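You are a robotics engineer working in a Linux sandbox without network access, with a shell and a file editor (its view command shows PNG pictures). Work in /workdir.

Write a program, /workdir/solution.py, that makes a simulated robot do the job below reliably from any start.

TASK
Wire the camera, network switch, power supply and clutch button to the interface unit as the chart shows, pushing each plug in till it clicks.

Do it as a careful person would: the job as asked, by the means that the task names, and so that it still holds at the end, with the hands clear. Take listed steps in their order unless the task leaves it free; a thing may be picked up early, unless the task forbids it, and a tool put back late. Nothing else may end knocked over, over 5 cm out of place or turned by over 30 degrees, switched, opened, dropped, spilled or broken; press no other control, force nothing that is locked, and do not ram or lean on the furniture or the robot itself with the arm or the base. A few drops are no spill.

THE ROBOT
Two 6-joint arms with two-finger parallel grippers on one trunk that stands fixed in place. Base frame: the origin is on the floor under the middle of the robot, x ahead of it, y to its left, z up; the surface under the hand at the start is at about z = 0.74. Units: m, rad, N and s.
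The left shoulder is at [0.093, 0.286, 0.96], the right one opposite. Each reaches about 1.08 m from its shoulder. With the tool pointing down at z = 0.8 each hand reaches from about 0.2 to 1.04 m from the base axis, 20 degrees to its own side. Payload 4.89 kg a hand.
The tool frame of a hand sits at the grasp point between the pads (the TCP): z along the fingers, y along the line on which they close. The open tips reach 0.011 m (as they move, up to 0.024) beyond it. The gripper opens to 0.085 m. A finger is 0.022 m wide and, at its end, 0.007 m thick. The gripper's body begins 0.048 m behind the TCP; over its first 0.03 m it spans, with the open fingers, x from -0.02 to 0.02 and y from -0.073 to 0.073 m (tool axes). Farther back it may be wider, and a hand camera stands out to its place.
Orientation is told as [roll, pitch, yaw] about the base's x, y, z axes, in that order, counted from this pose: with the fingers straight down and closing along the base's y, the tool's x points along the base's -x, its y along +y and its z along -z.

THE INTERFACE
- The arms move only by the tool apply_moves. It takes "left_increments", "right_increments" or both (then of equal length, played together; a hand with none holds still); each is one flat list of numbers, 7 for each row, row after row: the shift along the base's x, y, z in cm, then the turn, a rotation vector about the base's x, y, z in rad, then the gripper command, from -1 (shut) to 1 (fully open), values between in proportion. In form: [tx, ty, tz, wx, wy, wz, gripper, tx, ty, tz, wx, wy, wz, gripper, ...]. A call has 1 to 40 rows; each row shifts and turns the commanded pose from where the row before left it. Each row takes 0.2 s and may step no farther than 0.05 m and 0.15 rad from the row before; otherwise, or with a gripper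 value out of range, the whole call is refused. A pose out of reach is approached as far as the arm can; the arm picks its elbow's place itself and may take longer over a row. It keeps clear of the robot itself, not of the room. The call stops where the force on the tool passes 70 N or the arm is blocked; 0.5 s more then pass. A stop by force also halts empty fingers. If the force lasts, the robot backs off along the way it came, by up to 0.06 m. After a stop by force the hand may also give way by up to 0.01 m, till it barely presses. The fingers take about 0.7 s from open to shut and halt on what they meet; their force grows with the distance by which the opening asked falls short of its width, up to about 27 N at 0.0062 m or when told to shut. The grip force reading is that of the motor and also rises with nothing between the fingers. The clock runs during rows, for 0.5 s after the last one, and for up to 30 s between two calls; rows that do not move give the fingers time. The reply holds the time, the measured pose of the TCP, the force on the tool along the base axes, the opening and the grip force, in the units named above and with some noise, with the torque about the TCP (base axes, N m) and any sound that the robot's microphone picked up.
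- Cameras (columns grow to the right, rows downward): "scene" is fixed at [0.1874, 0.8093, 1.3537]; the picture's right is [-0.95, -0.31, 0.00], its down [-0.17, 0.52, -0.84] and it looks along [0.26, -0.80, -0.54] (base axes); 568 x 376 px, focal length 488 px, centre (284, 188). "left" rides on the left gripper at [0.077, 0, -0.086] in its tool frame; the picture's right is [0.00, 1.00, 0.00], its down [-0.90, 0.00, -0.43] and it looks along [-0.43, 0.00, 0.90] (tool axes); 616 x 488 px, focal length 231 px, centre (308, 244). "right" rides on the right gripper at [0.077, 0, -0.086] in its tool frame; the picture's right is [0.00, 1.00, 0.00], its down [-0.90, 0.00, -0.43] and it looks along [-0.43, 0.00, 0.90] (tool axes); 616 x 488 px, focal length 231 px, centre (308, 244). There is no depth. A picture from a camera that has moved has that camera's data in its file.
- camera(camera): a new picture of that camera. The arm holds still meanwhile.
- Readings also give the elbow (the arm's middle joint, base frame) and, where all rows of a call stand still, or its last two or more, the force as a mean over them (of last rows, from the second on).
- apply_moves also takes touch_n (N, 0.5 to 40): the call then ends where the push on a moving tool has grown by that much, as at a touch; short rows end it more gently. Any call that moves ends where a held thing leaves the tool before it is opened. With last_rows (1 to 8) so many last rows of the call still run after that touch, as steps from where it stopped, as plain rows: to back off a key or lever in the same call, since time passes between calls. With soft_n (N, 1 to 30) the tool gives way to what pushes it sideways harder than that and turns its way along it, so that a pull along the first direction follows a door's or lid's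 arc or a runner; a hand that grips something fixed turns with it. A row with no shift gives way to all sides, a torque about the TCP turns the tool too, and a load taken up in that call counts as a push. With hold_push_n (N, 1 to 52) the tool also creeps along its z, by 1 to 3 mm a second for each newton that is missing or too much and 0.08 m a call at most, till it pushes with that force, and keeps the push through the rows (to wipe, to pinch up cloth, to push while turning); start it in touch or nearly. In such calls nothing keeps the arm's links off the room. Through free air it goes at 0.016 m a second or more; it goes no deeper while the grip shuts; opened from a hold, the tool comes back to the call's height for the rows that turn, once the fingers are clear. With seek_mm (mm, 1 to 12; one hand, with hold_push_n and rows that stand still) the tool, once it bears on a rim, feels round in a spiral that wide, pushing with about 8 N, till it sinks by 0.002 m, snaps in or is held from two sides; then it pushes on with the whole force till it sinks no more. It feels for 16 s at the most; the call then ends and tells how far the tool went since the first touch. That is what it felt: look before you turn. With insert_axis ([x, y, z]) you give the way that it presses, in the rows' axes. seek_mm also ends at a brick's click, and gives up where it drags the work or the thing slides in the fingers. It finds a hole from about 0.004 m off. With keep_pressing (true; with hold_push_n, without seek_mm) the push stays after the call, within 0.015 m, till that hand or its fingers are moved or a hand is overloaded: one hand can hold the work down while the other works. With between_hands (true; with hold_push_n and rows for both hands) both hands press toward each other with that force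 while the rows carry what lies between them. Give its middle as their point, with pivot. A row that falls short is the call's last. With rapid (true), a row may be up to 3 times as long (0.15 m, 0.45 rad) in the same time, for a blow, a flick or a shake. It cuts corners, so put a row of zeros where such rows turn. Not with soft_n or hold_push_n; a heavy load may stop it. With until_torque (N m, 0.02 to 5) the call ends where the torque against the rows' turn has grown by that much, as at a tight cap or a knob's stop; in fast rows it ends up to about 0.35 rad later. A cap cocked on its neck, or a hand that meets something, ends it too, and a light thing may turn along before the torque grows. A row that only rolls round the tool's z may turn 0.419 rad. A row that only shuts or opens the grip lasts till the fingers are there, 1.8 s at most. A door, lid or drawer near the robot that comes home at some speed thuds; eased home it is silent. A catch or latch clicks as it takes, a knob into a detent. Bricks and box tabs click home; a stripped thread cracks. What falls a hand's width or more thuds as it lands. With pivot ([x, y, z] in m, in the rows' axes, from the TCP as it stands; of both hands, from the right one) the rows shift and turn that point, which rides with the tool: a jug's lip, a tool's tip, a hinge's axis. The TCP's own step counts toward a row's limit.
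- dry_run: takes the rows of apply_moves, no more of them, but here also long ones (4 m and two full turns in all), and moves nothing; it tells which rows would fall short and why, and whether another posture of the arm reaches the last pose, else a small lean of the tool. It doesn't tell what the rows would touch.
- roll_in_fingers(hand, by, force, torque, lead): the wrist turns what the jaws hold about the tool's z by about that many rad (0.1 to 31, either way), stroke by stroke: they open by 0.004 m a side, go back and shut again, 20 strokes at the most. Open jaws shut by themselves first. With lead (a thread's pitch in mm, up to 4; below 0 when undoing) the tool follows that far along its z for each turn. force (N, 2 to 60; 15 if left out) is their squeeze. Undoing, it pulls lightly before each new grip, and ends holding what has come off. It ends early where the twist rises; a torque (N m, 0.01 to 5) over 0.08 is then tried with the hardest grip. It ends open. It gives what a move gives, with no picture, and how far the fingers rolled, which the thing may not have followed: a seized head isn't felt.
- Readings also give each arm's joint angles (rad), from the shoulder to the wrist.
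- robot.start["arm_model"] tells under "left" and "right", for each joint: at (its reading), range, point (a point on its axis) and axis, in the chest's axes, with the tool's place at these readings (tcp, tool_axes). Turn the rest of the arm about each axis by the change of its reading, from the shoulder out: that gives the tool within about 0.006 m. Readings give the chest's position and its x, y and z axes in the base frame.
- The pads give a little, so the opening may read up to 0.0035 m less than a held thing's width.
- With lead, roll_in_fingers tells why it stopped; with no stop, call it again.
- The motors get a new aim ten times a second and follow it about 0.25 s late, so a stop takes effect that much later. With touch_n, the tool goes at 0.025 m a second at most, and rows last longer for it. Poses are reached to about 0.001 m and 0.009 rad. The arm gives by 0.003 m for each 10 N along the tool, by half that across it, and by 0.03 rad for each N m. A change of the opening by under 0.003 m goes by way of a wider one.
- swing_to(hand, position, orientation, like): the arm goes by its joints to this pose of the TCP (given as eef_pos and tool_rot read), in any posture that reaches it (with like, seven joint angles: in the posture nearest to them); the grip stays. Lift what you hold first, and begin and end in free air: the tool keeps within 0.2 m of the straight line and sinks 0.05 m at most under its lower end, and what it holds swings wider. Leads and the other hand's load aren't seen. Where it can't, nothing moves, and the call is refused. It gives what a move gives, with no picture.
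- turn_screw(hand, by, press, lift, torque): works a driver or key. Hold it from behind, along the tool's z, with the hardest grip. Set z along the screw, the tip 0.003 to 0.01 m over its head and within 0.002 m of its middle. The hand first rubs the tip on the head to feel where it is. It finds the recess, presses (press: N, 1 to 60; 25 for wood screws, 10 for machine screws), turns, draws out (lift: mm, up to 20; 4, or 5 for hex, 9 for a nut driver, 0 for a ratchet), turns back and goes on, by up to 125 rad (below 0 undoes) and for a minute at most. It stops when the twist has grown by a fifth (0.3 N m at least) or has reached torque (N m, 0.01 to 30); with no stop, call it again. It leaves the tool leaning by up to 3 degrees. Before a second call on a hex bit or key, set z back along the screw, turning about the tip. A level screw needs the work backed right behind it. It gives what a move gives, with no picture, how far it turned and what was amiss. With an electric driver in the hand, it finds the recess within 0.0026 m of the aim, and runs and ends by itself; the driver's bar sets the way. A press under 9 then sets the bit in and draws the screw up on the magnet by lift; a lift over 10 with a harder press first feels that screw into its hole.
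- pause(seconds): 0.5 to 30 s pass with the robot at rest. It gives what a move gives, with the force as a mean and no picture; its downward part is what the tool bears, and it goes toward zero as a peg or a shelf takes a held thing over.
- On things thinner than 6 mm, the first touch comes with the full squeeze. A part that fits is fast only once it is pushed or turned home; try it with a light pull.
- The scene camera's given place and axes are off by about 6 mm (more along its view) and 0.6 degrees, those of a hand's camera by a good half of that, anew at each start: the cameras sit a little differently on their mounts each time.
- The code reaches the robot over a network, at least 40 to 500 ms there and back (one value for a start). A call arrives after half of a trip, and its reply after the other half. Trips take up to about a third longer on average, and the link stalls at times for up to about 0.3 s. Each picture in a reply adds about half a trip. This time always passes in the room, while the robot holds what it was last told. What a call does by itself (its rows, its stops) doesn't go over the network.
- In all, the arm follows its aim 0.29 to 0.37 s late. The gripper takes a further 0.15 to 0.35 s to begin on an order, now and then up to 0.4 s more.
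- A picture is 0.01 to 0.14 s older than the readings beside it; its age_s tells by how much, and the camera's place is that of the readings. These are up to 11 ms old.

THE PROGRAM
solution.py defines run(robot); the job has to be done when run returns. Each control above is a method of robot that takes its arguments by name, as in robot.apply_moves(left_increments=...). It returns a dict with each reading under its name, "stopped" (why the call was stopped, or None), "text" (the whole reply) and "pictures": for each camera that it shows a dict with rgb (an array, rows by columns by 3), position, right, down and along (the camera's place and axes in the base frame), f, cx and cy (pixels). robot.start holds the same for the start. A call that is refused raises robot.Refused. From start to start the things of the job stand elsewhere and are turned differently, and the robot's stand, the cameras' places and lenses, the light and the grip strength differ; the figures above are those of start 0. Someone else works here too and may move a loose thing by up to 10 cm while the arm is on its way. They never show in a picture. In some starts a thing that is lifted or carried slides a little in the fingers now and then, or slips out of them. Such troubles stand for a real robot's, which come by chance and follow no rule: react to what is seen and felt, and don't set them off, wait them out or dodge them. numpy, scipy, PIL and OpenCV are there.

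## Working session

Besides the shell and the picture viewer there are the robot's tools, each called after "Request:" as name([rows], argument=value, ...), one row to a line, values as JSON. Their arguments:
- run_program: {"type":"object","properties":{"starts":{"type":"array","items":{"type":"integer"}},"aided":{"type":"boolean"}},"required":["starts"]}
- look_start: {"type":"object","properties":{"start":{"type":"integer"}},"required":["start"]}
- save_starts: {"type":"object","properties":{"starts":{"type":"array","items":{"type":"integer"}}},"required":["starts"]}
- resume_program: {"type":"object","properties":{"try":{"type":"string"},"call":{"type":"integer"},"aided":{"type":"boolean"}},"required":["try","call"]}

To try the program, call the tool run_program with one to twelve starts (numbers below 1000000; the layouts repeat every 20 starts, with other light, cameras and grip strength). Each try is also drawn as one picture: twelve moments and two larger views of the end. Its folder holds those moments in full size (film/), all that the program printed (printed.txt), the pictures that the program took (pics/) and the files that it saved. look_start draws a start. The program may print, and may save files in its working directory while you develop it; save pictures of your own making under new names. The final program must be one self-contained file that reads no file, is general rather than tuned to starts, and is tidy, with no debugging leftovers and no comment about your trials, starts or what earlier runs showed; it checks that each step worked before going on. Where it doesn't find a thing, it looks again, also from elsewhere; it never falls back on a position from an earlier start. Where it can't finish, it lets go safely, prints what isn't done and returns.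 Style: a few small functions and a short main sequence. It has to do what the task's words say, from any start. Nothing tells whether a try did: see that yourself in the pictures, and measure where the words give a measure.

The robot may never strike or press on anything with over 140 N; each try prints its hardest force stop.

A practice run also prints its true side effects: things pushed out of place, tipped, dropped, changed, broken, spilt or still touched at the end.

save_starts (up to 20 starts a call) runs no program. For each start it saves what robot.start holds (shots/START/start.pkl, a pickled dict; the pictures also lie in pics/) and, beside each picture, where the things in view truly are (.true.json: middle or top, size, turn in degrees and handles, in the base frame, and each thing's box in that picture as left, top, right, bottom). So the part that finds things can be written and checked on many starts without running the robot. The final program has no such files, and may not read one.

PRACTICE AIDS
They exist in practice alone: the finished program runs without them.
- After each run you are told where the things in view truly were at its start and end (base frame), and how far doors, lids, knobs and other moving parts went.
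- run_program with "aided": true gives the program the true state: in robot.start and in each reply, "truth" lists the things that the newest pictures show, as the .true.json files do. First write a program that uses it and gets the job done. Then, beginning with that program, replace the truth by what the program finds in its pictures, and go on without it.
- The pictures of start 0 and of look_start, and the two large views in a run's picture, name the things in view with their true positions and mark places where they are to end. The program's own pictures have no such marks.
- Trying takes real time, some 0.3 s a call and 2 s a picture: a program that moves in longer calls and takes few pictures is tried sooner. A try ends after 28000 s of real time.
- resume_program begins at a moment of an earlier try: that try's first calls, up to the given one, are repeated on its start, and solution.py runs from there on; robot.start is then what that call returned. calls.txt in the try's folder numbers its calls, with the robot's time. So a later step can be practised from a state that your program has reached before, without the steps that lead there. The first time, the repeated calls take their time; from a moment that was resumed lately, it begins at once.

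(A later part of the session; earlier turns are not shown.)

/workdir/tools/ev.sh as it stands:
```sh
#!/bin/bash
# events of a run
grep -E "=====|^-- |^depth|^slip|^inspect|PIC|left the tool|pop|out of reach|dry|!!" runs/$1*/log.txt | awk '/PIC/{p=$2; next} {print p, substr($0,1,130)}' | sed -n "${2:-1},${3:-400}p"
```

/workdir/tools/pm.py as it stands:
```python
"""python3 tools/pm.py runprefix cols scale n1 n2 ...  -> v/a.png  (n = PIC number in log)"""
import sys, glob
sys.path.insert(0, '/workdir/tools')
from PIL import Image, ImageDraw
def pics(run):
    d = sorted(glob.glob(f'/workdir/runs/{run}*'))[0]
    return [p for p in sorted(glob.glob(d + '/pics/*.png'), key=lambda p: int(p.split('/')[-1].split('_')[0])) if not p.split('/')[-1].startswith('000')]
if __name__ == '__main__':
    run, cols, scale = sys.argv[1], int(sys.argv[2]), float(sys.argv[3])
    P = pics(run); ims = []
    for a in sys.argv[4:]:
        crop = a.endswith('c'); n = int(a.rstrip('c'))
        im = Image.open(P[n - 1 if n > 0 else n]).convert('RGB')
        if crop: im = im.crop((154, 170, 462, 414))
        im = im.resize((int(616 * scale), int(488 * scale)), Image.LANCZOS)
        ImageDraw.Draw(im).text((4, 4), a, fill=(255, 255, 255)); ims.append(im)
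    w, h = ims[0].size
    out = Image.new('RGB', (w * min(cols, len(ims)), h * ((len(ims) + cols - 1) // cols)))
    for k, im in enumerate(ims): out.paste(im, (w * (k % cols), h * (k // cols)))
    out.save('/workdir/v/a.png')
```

```bash
cd /workdir && tools/ev.sh 012_start4 | grep -v " dry " | cut -c1-110 | head -64; python3 tools/pm.py 012_start4 4 0.62 20 24 28 32 36 40 44 48 52 56 60 64
```

```text
PIC21 ===== blue unit [1.4455 0.1    0.    ]
PIC23 slip 0.0019550393552085657 [ 0.0008  0.0004 -0.0017] -0.043661015970652355
PIC23 depth [ 0.0098 -0.0005  0.001 ] {'snap'}
PIC25 ===== blue device [1.3329 0.3    0.    ]
PIC27 slip 0.0018806287396829137 [ 0.0015  0.0003 -0.001 ] -0.0031596748763488176
PIC27 depth [ 0.0091 -0.0005  0.0003] {'snap'}
PIC29 ===== yellow unit BLOCKED
PIC30 ===== yellow device BLOCKED
PIC30 -- drag 0 40 [ 0.5135 -0.2066  0.743 ] [-0.9442  0.      0.3   ] -> [ 0.4751 -0.2387  0.743 ] 1.21859717
PIC32 ===== yellow unit [1.7459 0.1    0.    ]
PIC34 slip 0.00471069912269543 [ 0.0016  0.0008 -0.0044] -0.09116507574980855
PIC34 depth [ 0.0145 -0.0002 -0.0023] {'snap'}
PIC36 ===== yellow device [-2.508  0.1    0.   ]
PIC39 ===== yellow device BLOCKED
PIC39 -- drag 0 27 [ 0.3802 -0.1613  0.743 ] [-2.498  0.     0.   ] -> [ 0.3531 -0.1192  0.743 ] -1.5191638067
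PIC41 ===== yellow device [-2.6232  0.1     0.    ]
PIC44 ===== yellow device [-2.6168  0.1     0.    ]
PIC47 ===== yellow device [-2.623  0.1    0.   ]
PIC50 ===== yellow device [-2.618  0.1    0.   ]
PIC53 ===== yellow device [-2.6235  0.1     0.    ]
PIC56 ===== yellow device [-2.6178  0.1     0.    ]
PIC59 ===== red unit BLOCKED
PIC60 ===== red device [-1.3792  0.1     0.    ]
PIC62 slip 0.0020525162674965617 [ 0.0009  0.     -0.0018] -0.05080343103339013
PIC62 depth [ 0.0094 -0.      0.0001] {'snap'}
PIC64 ===== red unit BLOCKED
PIC64 -- drag 12 40 [ 0.4239 -0.0892  0.743 ] [0.9693 0.     0.    ] -> [ 0.3027 -0.1361  0.743 ] 0.6292805089
PIC66 ===== red unit [0.9576 0.1    0.    ]
PIC68 slip 0.004274682631701618 [ 0.0005  0.0002 -0.0042] -0.14234574252203103
PIC68 depth [ 0.008  -0.     -0.0007] set()
PIC70 ===== red unit [0.9907 0.1    0.    ]
PIC72 slip 0.004568546600910151 [ 0.0012  0.0004 -0.0044] -0.16252836569946877
PIC72 depth [ 0.0086  0.0013 -0.0005] set()
PIC74 ===== red unit [1.0193 0.1    0.    ]
PIC76 slip 0.004671523625209482 [ 0.0011  0.0008 -0.0045] -0.18164441986668936
PIC76 depth [ 0.008  -0.0003 -0.001 ] set()
PIC78 ===== red unit [1.0412 0.1    0.    ]
PIC80 slip 0.00515865464949565 [ 0.0009  0.0003 -0.0051] -0.19499144674880012
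PIC80 depth [0.0093 0.     0.0005] set()
PIC82 ===== red unit [1.0533 0.1    0.    ]
PIC84 slip 0.0056529726596251965 [ 0.0007  0.0003 -0.0056] -0.21155185942680305
PIC86 ===== red unit [1.0769 0.1    0.    ]
PIC88 slip 0.0051943462001487915 [ 0.001   0.     -0.0051] -0.18842146003323848
PIC88 depth [ 0.0071 -0.0001 -0.0015] set()
PIC90 ===== red unit [1.0924 0.1    0.    ]
PIC92 slip 0.005400985172917298 [ 0.0013  0.0003 -0.0052] -0.2012353210618474
PIC94 ===== red unit [1.0947 0.1    0.    ]
PIC96 slip 0.005087515855361986 [ 0.0007  0.0005 -0.005 ] -0.20353321548364564
PIC98 ===== green unit BLOCKED
PIC99 ===== green device BLOCKED
PIC99 -- drag 6 40 [ 0.4673 -0.0084  0.743 ] [-0.9851  0.      0.    ] -> [0.4691 0.1215 0.743 ] -1.3800051952
PIC101 ===== green unit [-1.51  0.1   0.  ]
PIC103 slip 0.00046173541142096447 [-0.0004 -0.      0.0002] -0.014910385443289627
PIC103 depth [0.0137 0.0001 0.0003] {'snap'}
PIC105 ===== green device BLOCKED
PIC105 -- drag 18 23 [ 0.3904 -0.0441  0.743 ] [0.4158 0.     0.    ] -> [0.3156 0.0973 0.743 ] -0.68622308370
PIC107 ===== green device [-0.0977  0.1     0.    ]
PIC109 slip 0.0008770761692846947 [0.0002 0.0006 0.0006] -0.02084786592175779
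PIC109 depth [ 0.0134 -0.      0.0002] {'snap'}
PIC110 inspect ('green', 'device') 0.72 [5.0688 0.2093 0.1572]
PIC111 inspect ('red', 'device') 0.91 [-0.9178  0.2113 -0.0276]
PIC112 inspect ('green', 'unit') 0.73 [4.1136 0.4079 0.1486]
PIC113 inspect ('blue', 'unit') 0.77 [5.2161 0.6906 0.1842]
PIC114 inspect ('yellow', 'unit') 0.89 [-0.5329  0.176  -0.0584]
```

View /workdir/v/a.png

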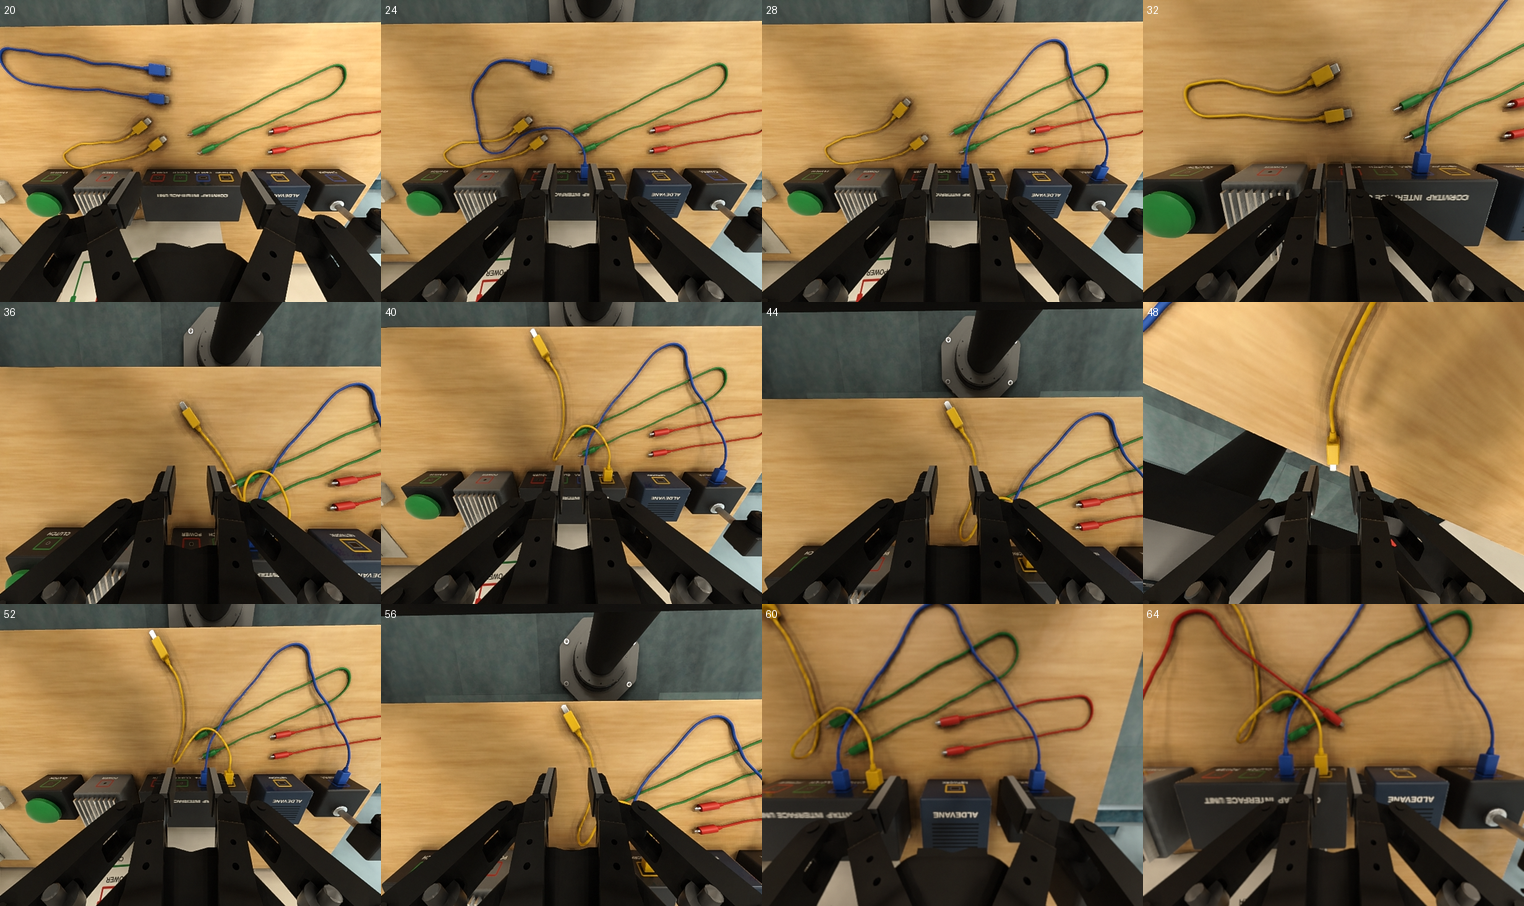

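```bash
cd /workdir && grep -A28 "PIC66" runs/012_start4/log.txt | cut -c1-260 | tail -26;  grep -A13 "PIC68" runs/012_start4/log.txt | cut -c1-260 | tail -9; grep -A14 "PIC34" runs/012_start4/log.txt | cut -c1-240;  python3 tools/pm.py 012_start4 4 0.62 67c 68c 72c 62c 34c 23c 27c 103c
```

```text
#276 t554/599 r n12 [0.3639, -0.0761, 0.9015] [0.002, -0.101, 0.958] F [0.7, 0.1, -0.5] op 0.0246 
#277 t556/600 r n5 [0.3635, -0.075, 0.8175] [0.004, -0.099, 0.956] F [0.42, 0.35, -0.24] op 0.0246 
#278 PIC67 right
  ?close red at [ 0.3651 -0.0712  0.747 ] yaw 56 pitch -0.1 m 0.91 ERR [ 0.7  0.4 -2. ] yaw -0 true tilt 80 z [0.738, 0.761]
#279 t557/603 r n2 [0.3637, -0.0758, 0.7883] [0.002, -0.101, 0.967] F [-0.5, -1.0, 0.2] op 0.0246 
#280 t558/603 r n1 [0.3626, -0.0749, 0.7872] [0.002, -0.101, 0.965] F [0.0, 0.7, -0.1] op 0.0246 
#281 t560/604 r n6 [0.3629, -0.0751, 0.7654] [0.002, -0.101, 0.965] F [-0.9, 0.3, -0.4] op 0.0246 {'touch_n': 4}
#282 t562/606 r n2 [0.3629, -0.0751, 0.7653] [0.002, -0.101, 0.965] F [0.12, 0.17, 0.25] op 0.0138 
#283 t564/608 r n4 [0.3641, -0.0755, 0.7962] [0.002, -0.101, 0.967] F [0.2, -0.4, 0.3] op 0.0138 
#284 t566/611 r n6 [0.3892, -0.1013, 0.9412] [0.003, -0.101, 0.965] F [0.6, 0.6, 0.6] op 0.0138 
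#285 t568/616 r n9 [0.4679, -0.1783, 0.9402] [-0.002, -0.1, 0.003] F [-0.6, 0.0, -1.1] op 0.0138 
#286 t570/619 r n6 [0.5109, -0.1796, 0.8181] [-0.002, -0.101, 0.005] F [0.1, -0.4, 0.3] op 0.0138 
#287 t571/620 r n2 [0.5182, -0.1784, 0.7982] [-0.002, -0.1, 0.005] F [1.3, 0.2, -0.6] op 0.0138 
#288 PIC68 right
  ?carried red at [ 0.5226 -0.1784  0.7798] yaw 0 pitch 0.0 m 0.00 ERR [ 0.6 -0.4 -2.2] yaw -1 true tilt 80 z [0.77, 0.793]
  ?fit red at [ 0.5234 -0.1781  0.7792] yaw 0 pitch -8.2 m 0.92 ERR [ 1.4 -0.1 -2.8] yaw -1 true tilt 80 z [0.77, 0.793]
slip 0.004274682631701618 [ 0.0005  0.0002 -0.0042] -0.14234574252203103
#289 t572/623 r n1 [0.5302, -0.18, 0.8018] [-0.002, -0.1, 0.005] F [-0.4, -1.0, -0.2] op 0.0138 
#290 t573/624 r n1 [0.5307, -0.1788, 0.8029] [-0.002, -0.1, 0.005] F [0.0, -0.2, 0.1] op 0.0138 
#291 t574/625 r n1 [0.5305, -0.1778, 0.8027] [-0.002, -0.1, 0.005] F [-0.6, 0.1, -0.1] op 0.0138 
#292 t576/627 r n6 [0.5371, -0.1774, 0.8034] [-0.001, -0.098, 0.005] F [-1.3, 0.1, -1.2] op 0.0138 {'touch_n': 6} stopped in row 6 (right hand): the force on the tool changed by as much as was asked; the commanded pose now l
#293 t582/634 r n4 [0.5431, -0.1781, 0.8018] [0.002, -0.038, 0.002] F [-9.1, -0.02, 0.06] op 0.0138 {'hold_push_n': 18, 'seek_mm': 5, 'insert_axis': [1, 0, 0]} the right tool went since the first touch: [0.0056, -0.0009, -0.0015] stopped in row 4 (right hand):
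depth [ 0.008  -0.     -0.0007] set()
#294 t584/636 r n4 [0.5131, -0.1779, 0.8021] [0.002, -0.037, 0.0] F [-0.5, -0.4, -0.2] op 0.0138 
#295 t585/638 r n3 [0.5038, -0.1779, 0.9001] [0.002, -0.037, 0.0] F [0.6, -0.7, 0.1] op 0.0138 
#296 t588/642 r n10 [0.3628, -0.076, 0.9002] [0.002, -0.096, 0.953] F [0.9, -0.2, -0.3] op 0.0138 
#290 t573/624 r n1 [0.5307, -0.1788, 0.8029] [-0.002, -0.1, 0.005] F [0.0, -0.2, 0.1] op 0.0138 
#291 t574/625 r n1 [0.5305, -0.1778, 0.8027] [-0.002, -0.1, 0.005] F [-0.6, 0.1, -0.1] op 0.0138 
#292 t576/627 r n6 [0.5371, -0.1774, 0.8034] [-0.001, -0.098, 0.005] F [-1.3, 0.1, -1.2] op 0.0138 {'touch_n': 6} stopped in row 6 (right hand): the force on the tool changed by as much as was asked; the commanded pose now l
#293 t582/634 r n4 [0.5431, -0.1781, 0.8018] [0.002, -0.038, 0.002] F [-9.1, -0.02, 0.06] op 0.0138 {'hold_push_n': 18, 'seek_mm': 5, 'insert_axis': [1, 0, 0]} the right tool went since the first touch: [0.0056, -0.0009, -0.0015] stopped in row 4 (right hand):
depth [ 0.008  -0.     -0.0007] set()
#294 t584/636 r n4 [0.5131, -0.1779, 0.8021] [0.002, -0.037, 0.0] F [-0.5, -0.4, -0.2] op 0.0138 
#295 t585/638 r n3 [0.5038, -0.1779, 0.9001] [0.002, -0.037, 0.0] F [0.6, -0.7, 0.1] op 0.0138 
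#296 t588/642 r n10 [0.3628, -0.076, 0.9002] [0.002, -0.096, 0.953] F [0.9, -0.2, -0.3] op 0.0138 
#297 t590/644 r n5 [0.3637, -0.0758, 0.7937] [0.002, -0.098, 0.953] F [-0.4, -0.2, -1.2] op 0.0138 
#133 PIC34 left
  ?carried yellow at [ 0.5205 -0.0231  0.7805] yaw 0 pitch 0.1 m 0.00 ERR [-0.5 -0.1  0.5] yaw -1 true tilt 90 z [0.773, 0.787]
  ?fit yellow at [ 0.5222 -0.0226  0.7786] yaw 1 pitch -5.2 m 0.94 ERR [ 1.2  0.4 -1.4] yaw -0 true tilt 90 z [0.773, 0.787]
slip 0.00471069912269543 [ 0.0016  0.0008 -0.0044] -0.09116507574980855
#134 t242/276 l n1 [0.5247, -0.0217, 0.8029] [0.003, -0.101, 0.007] F [-0.2, 0.4, -0.4] op 0.0179 
#135 t243/277 l n1 [0.5252, -0.0227, 0.8028] [0.003, -0.101, 0.007] F [-0.2, -0.4, -0.5] op 0.0179 
#136 t245/280 l n6 [0.531, -0.0225, 0.8021] [0.003, -0.1, 0.007] F [-1.7, 0.6, -0.1] op 0.0179 {'touch_n': 6} stopped in row 6 (left hand): the force on the tool changed by as much as was asked; the commanded pose now li
#137 t250/288 l n4 [0.5447, -0.0228, 0.8003] [0.017, -0.054, 0.005] F [-7.61, 0.61, 0.06] op 0.0179 {'hold_push_n': 18, 'seek_mm': 5, 'insert_axis': [1, 0, 0]} the left tool went since the first touch: [0.0132, -0.0001, -0.0022] heard: snap
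depth [ 0.0145 -0.0002 -0.0023] {'snap'}
#138 t252/289 l n2 [0.5446, -0.0228, 0.8003] [0.017, -0.054, 0.005] F [-0.25, -0.01, -0.17] op 0.0289 
#139 t253/290 l n4 [0.5419, -0.0246, 0.8494] [0.017, -0.054, 0.005] F [-0.7, -0.2, 0.2] op 0.0289 
#140 t254/291 l n2 [0.5312, -0.024, 0.8999] [0.017, -0.054, 0.005] F [-0.2, -0.5, 0.7] op 0.0289 
#141 t256/292 l n6 [0.4466, -0.0988, 0.9601] [0.003, 0.0, -0.003] F [-0.52, 0.01, 0.11] op 0.0289 
#142 PIC35 left
  ?survey yellow at [ 0.3545 -0.1806  0.747 ] yaw -143 pitch 0.0 m 0.82 ERR [ 0.   0.8 -2. ] yaw -89 true tilt 88 z [0.74, 0.759]
```

View /workdir/v/a.png

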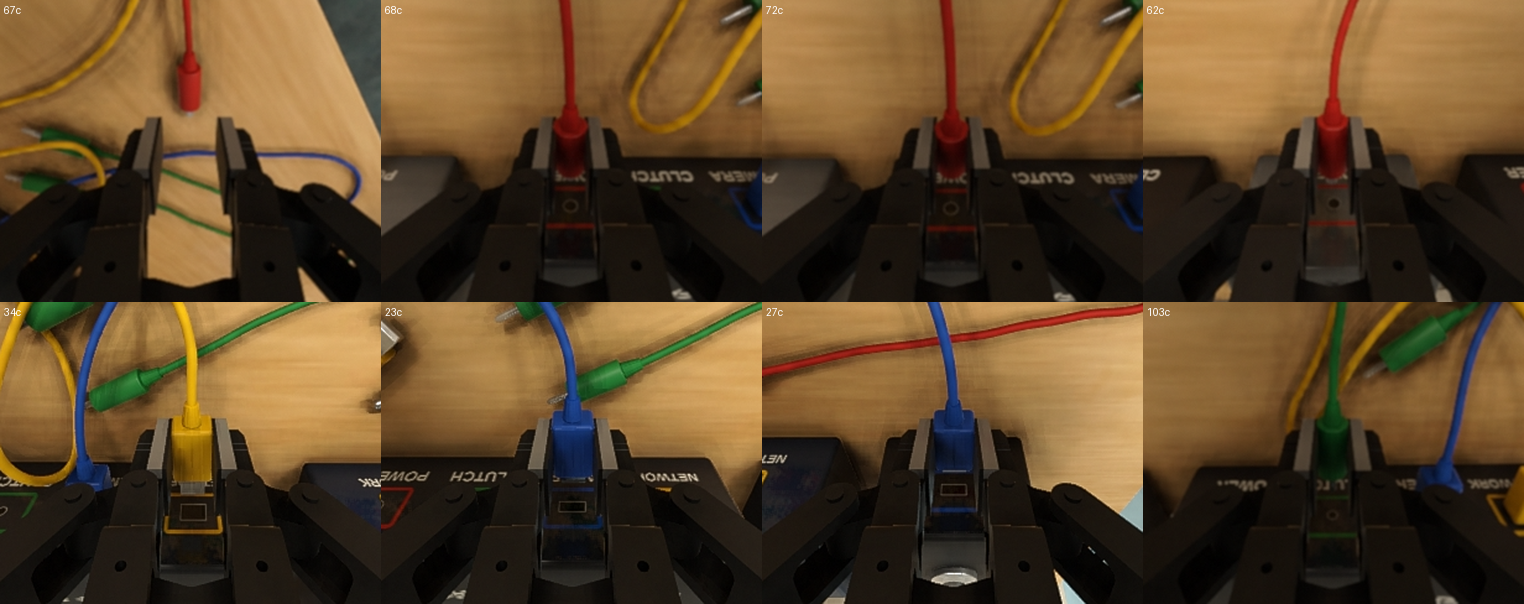

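```bash
cd /workdir && grep -E "^(168|169|170|171) " runs/012_start0/calls.txt; grep -E " (294|299)\.[0-9] s" runs/012_start0/calls.txt; grep -E " 57[01]\.[0-9] s" runs/012_start4/calls.txt;  grep -A3 sightings runs/012_start4/log.txt; grep -c . runs/012_start0/calls.txt; grep -c dry_run runs/012_start0/calls.txt; grep -n -A12 "===== red unit \[" runs/012_start0/log.txt | head -3
```

```text
168 291.4 s apply_moves
169 294.5 s apply_moves
170 299.3 s apply_moves
171 299.4 s camera
169 294.5 s apply_moves
170 299.3 s apply_moves
171 299.4 s camera
286 570.0 s apply_moves
287 571.1 s apply_moves
288 571.3 s camera
sightings 73 [0.7515 2.603  3.3917] [12, 13, 14, 12, 8, 3, 8, 3] {'left': array([ 0.0004,  0.0021, -0.0018,  0.0004, -0.0097,  0.0032]), 'right': array([-0.0001,  0.0025, -0.0012, -0.    ,  0.0035,  0.0007])} [[ 0.565   0.565   0.5651  0.5652  0.565   0.5651  0.5653  0.5656]
 [-0.1778 -0.1259 -0.0739 -0.0219 -0.3    -0.425   0.1001  0.2251]
 [ 0.7799  0.7799  0.7799  0.7799  0.7798  0.7798  0.7799  0.7796]]
#46 t87/85 l n20 [0.4442, -0.1001, 0.961] [-0.002, -0.002, -0.002] F [0.02, -1.28, 0.25] op 0.0851 
437
11
240:===== red unit [-1.5886  0.1     0.    ]
241-#194 t348/427 r n18 [0.4413, 0.2575, 0.899] [-0.002, -0.098, -1.592] F [0.4, 0.3, -0.2] op 0.0248 
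242-#195 t350/428 r n5 [0.4425, 0.2583, 0.8131] [-0.002, -0.098, -1.594] F [-0.29, 0.3, -0.14] op 0.0248 
```

```bash
cd /workdir && cat build.sh && wc -l src/*.py && cat src/a_head.py src/b_sockets.py
```

```text
#!/bin/bash
cd /workdir; cat src/[a-e]_*.py src/z_debug.py $1 > solution.py; python3 -c "import ast;ast.parse(open('solution.py').read())"
  118 src/a_head.py
  105 src/b_sockets.py
  161 src/c_plugs.py
  126 src/d_hand.py
  291 src/e_job.py
   39 src/z_debug.py
  840 total
"""Wire the camera, switch, power supply and clutch button to the interface unit."""
from functools import cached_property

import cv2
import numpy as np
from scipy import ndimage
from scipy.optimize import least_squares
from scipy.spatial import cKDTree
from scipy.spatial.transform import Rotation

X, Y, Z = np.eye(3)
TOOL_DOWN = np.diag([-1.0, 1.0, -1.0])
TABLE_Z = 0.74
SOCKET_Z = TABLE_Z + 0.04
FRAME_HALF = (0.014, 0.0115)      # a socket's coloured frame, to the middle of its line
UNIT_PITCH = 0.052                # between the sockets of the interface unit
UNIT_ORDER = ("red", "green", "blue", "yellow")     # its sockets, toward +y
DEVICE = {"blue": "camera", "yellow": "network switch", "red": "power supply", "green": "clutch button"}
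BODY, RELIEF, THICK = 0.030, 0.010, 0.014           # a plug: lengths of body and strain relief, height
WIDTH = {"blue": 0.018, "yellow": 0.018, "red": 0.014, "green": 0.014}     # 0.014 wide is round
PIN = {"blue": 0.009, "yellow": 0.013, "red": 0.010, "green": 0.014}       # length of the metal end
WOOD = np.array([190.0, 145.0, 85.0])               # pictures are balanced to give the table this colour
FINGER_TIP, FINGER_HALF, FINGER_THICK = 0.0235, 0.0115, 0.007     # reach beyond the TCP, half width, thickness
PAD_BACK = 0.018                  # the pads' middle goes this far behind the front of a plug's body
TRAVEL_Z = TABLE_Z + 0.16         # the fingers pass over leads and plugs at this height of the TCP
SIDE = {"blue": "left", "yellow": "left", "red": "right", "green": "right"}
OTHER = {"left": "right", "right": "left"}


def unit(v):
    return v / np.linalg.norm(v)


def wrap(angle):
    return (angle + np.pi) % (2 * np.pi) - np.pi


def heading(yaw):
    return np.stack([np.cos(yaw), np.sin(yaw), np.zeros_like(yaw)], -1)


def turn(rotvec):
    return Rotation.from_rotvec(rotvec).as_matrix()


def tool_axes(yaw=0.0, lean=0.0, roll=0.0):
    """The fingers point down, lean ahead by `lean`, and the hand faces the heading `yaw`."""
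    return turn(yaw * Z) @ turn(roll * X) @ turn(-lean * Y) @ TOOL_DOWN


class View:
    """A picture with its camera; `mount` corrects the camera's place and turn, in its own axes."""

    def __init__(self, picture, mount):
        self.picture = picture
        self.rgb = np.asarray(picture["rgb"], np.float32)
        self.f, self.centre = picture["f"], np.array([picture["cx"], picture["cy"]]) - 0.5
        self.remount(mount)

    def remount(self, mount):
        axes = np.stack([self.picture[k] for k in ("right", "down", "along")], 1)
        self.place = np.asarray(self.picture["position"]) + axes @ mount[:3]
        self.axes = axes @ turn(mount[3:])
        return self

    def project(self, points):
        q = (points - self.place) @ self.axes
        return self.centre + self.f * q[..., :2] / np.maximum(q[..., 2:], 1e-4)

    def rays(self, pixels):
        q = (pixels - self.centre) / self.f
        return q @ self.axes[:, :2].T + self.axes[:, 2]

    def sample(self, image, points):
        """The image's values at a two-dimensional array of points in space."""
        uv = self.project(points).astype(np.float32)
        return cv2.remap(image, uv[..., 0], uv[..., 1], cv2.INTER_LINEAR)

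    @cached_property
    def balanced(self):
        r, g, b = self.rgb.reshape(-1, 3).T
        wood = self.rgb.reshape(-1, 3)[(r > 60) & (r > 1.1 * g) & (g > 1.2 * b) & (g > 0.65 * r) & (b > 0.3 * r)]
        return self.rgb * (WOOD / np.median(wood, 0) if len(wood) > 500 else np.ones(3)).astype(np.float32)

    @cached_property
    def masks(self):
        """For each lead, and for bare metal: how surely each pixel shows it, from 0 to 1."""
        r, g, b = np.moveaxis(cv2.GaussianBlur(self.balanced, (0, 0), 0.6), -1, 0)
        scores = {
            "blue": ((b - np.maximum(r, g)) / (b + 20) - 0.04) / 0.16,
            "green": np.minimum(((g - r) / (g + 20) + 0.12) / 0.16, ((g - b) / (g + 20) - 0.12) / 0.12),
            "red": ((r - np.maximum(g, b)) / (r + 20) - 0.38) / 0.14,
            "yellow": np.minimum(((g - b) / (g + 20) - 0.51) / 0.14, (g / (r + 1) - 0.57) / 0.1),
            "metal": np.minimum((np.minimum(g, b) / (np.maximum(r, b) + 1) - 0.6) / 0.15, (g - 50) / 30)}
        return {name: np.clip(score, 0, 1) for name, score in scores.items()}

    def others(self, colour):
        """The mask of all leads but this one."""
        return np.max([self.masks[c] for c in DEVICE if c != colour], 0)

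    def not_table(self):
        return np.maximum(np.max(list(self.masks.values()), 0), self.balanced.max(-1) < 35)

    def coverage(self, colour):
        """The share of each pixel that the lead covers, judged against what lies on both sides of its edge."""
        weights = {"blue": (0, -0.59, 1), "green": (-0.76, 1, 0), "red": (0.76, -1, 0), "yellow": (0, 0.59, -1)}
        level = self.balanced @ np.float32(weights[colour])
        mask = self.masks[colour] > 0.5
        inner, outer = ndimage.binary_erosion(mask), ~ndimage.binary_dilation(mask, iterations=2)
        (high, near), (low, _) = ((cv2.blur(level * part, (9, 9)) / (share + 1e-6), share > 0.01)
                                  for part in (inner, outer) for share in [cv2.blur(np.float32(part), (9, 9))])
        edge = np.clip((level - low) / np.maximum(high - low, 10), 0, 1)
        return np.where(inner | outer | ~near, mask, edge)


def grid(origin, row_axis, rows, column_axis, columns):
    return origin + rows[:, None, None] * row_axis + columns[None, :, None] * column_axis


# ---------------------------------------------------------------- sockets

def frame_colour(rgb, colour):
    """How strongly each pixel has the colour of a socket's frame."""
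    r, g, b = np.moveaxis(rgb, -1, 0)
    if colour == "red":
        return r - np.maximum(g, b) - np.maximum(g - b, 0)
    if colour == "green":
        return g - np.maximum(r, b)
    return b - np.maximum(r, g) if colour == "blue" else np.minimum(r, g) - b


def frame_scores(view, colour, xs, ys):
    """For a socket at each x and y (1 mm apart): the contrast of the weakest side of its frame."""
    image = frame_colour(view.rgb, colour)
    scores = []
    for x in xs:
        face = view.sample(image, grid(x * X + SOCKET_Z * Z, Z, np.arange(-22, 23) * 0.001, Y, ys))
        sides = []
        for axis, size, half in ((0, (21, 3), 11), (1, (3, 17), 14)):
            line = cv2.blur(face, size)
            ridge = line - np.maximum(np.roll(line, 4, axis), np.roll(line, -4, axis))
            ridge = ndimage.maximum_filter1d(ridge, 3, axis)
            sides += [np.roll(ridge, half, axis), np.roll(ridge, -half, axis)]
        scores.append(np.min(sides, 0)[18:27].max(0))
    return np.array(scores)


def find_unit(view):
    """Rough places of the four sockets of the interface unit, or None."""
    xs, ys = np.arange(0.38, 0.85, 0.004), view.place[1] + np.arange(-400, 400) * 0.001
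    scores = [np.roll(ndimage.maximum_filter1d(frame_scores(view, colour, xs, ys), 5, 1),
                      -round(k * UNIT_PITCH * 1000), 1) for k, colour in enumerate(UNIT_ORDER)]
    scores = np.sqrt(np.clip(scores, 0, 25))
    i, j = np.unravel_index(scores.sum(0).argmax(), scores.shape[1:])
    if np.sort(scores[:, i, j])[1] < 1.7:
        return None
    return {(colour, "unit"): np.array([xs[i], ys[j] + k * UNIT_PITCH, SOCKET_Z])
            for k, colour in enumerate(UNIT_ORDER)}


def find_device(view, colour, unit_socket):
    """Rough place of the other socket of this colour, in line with the unit's, or None."""
    xs, ys = unit_socket[0] + np.arange(-0.024, 0.025, 0.004), view.place[1] + np.arange(-250, 250) * 0.001
    scores = frame_scores(view, colour, xs, ys) * (abs(ys - unit_socket[1]) > 0.08)
    i, j = np.unravel_index(ndimage.uniform_filter(scores, 3).argmax(), scores.shape)
    return np.array([xs[i], ys[j], SOCKET_Z]) if scores[i, j] > 4 else None


def line_middle(profile, steps, near, reach):
    """Where a bright line crosses the profile within `reach` of `near`, or None."""
    wide = abs(steps - near) < reach + 0.003
    profile, steps = profile[wide], steps[wide]
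    peak = np.where(abs(steps - near) < reach, profile, -np.inf).argmax()
    close = abs(steps - steps[peak]) < 0.0035
    floor = max(profile[close][0], profile[close][-1])
    if profile[peak] - floor < 5:
        return None
    weight = np.maximum(profile - floor - 0.3 * (profile[peak] - floor), 0) * close
    return weight @ steps / weight.sum()


def frame_pixel(view, colour, place):
    """The pixel of the middle of the frame near `place`, or None unless all four sides show."""
    to_camera = view.place - place
    if -to_camera[0] < 0.4 * np.linalg.norm(to_camera) or np.linalg.norm(to_camera) > 0.33:
        return None
    image, steps = frame_colour(view.rgb, colour), np.arange(-120, 121) * 0.0002
    for reach in (0.006, 0.002):
        face = view.sample(image, grid(place, Z, steps, Y, steps))
        profiles = face[abs(steps) < 0.007].mean(0), face[:, abs(steps) < 0.009].mean(1)
        for profile, half, axis in zip(profiles, FRAME_HALF, (Y, Z)):
            low, high = (line_middle(profile, steps, s * half, reach) for s in (-1, 1))
            if low is None or high is None or abs(high - low - 2 * half) > 0.0018:
                return None
            place = place + axis * (low + high) / 2
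    return view.project(place)


def adjust(views, sockets, mounts):
    """Fit the sockets' places and both cameras' mounts to all sightings; gives the sightings' counts."""
    seen = [(side, view, key, frame_pixel(view.remount(mounts[side]), key[0], place))
            for side, view in views for key, place in sockets.items()]
    seen = [s for s in seen if s[3] is not None]
    first = np.array(list(sockets.values()))

    def unpack(v):
        return dict(zip(mounts, v[:12].reshape(2, 6))), dict(zip(sockets, first + v[12:].reshape(-1, 3)))

    def misfit(v):
        mount, place = unpack(v)
        for side, view in views:
            view.remount(mount[side])
        pixels = [(view.project(place[key]) - pixel) / 0.25 for _, view, key, pixel in seen]
        heights = np.array([p[2] for p in place.values()])
        return np.concatenate(pixels + [v[:12] / np.tile([0.004] * 3 + [0.008] * 3, 2), v[12:] / 0.03,
                                        (heights - heights.mean()) / 0.0003])

    fit = least_squares(misfit, np.zeros(12 + first.size), loss="soft_l1", x_scale=0.001)
    for old, new in zip((mounts, sockets), unpack(fit.x)):
        old.update(new)
    errors = np.linalg.norm(fit.fun[:2 * len(seen)].reshape(-1, 2), axis=1)
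    return [(side, key, error) for (side, _, key, _), error in zip(seen, errors)]
```

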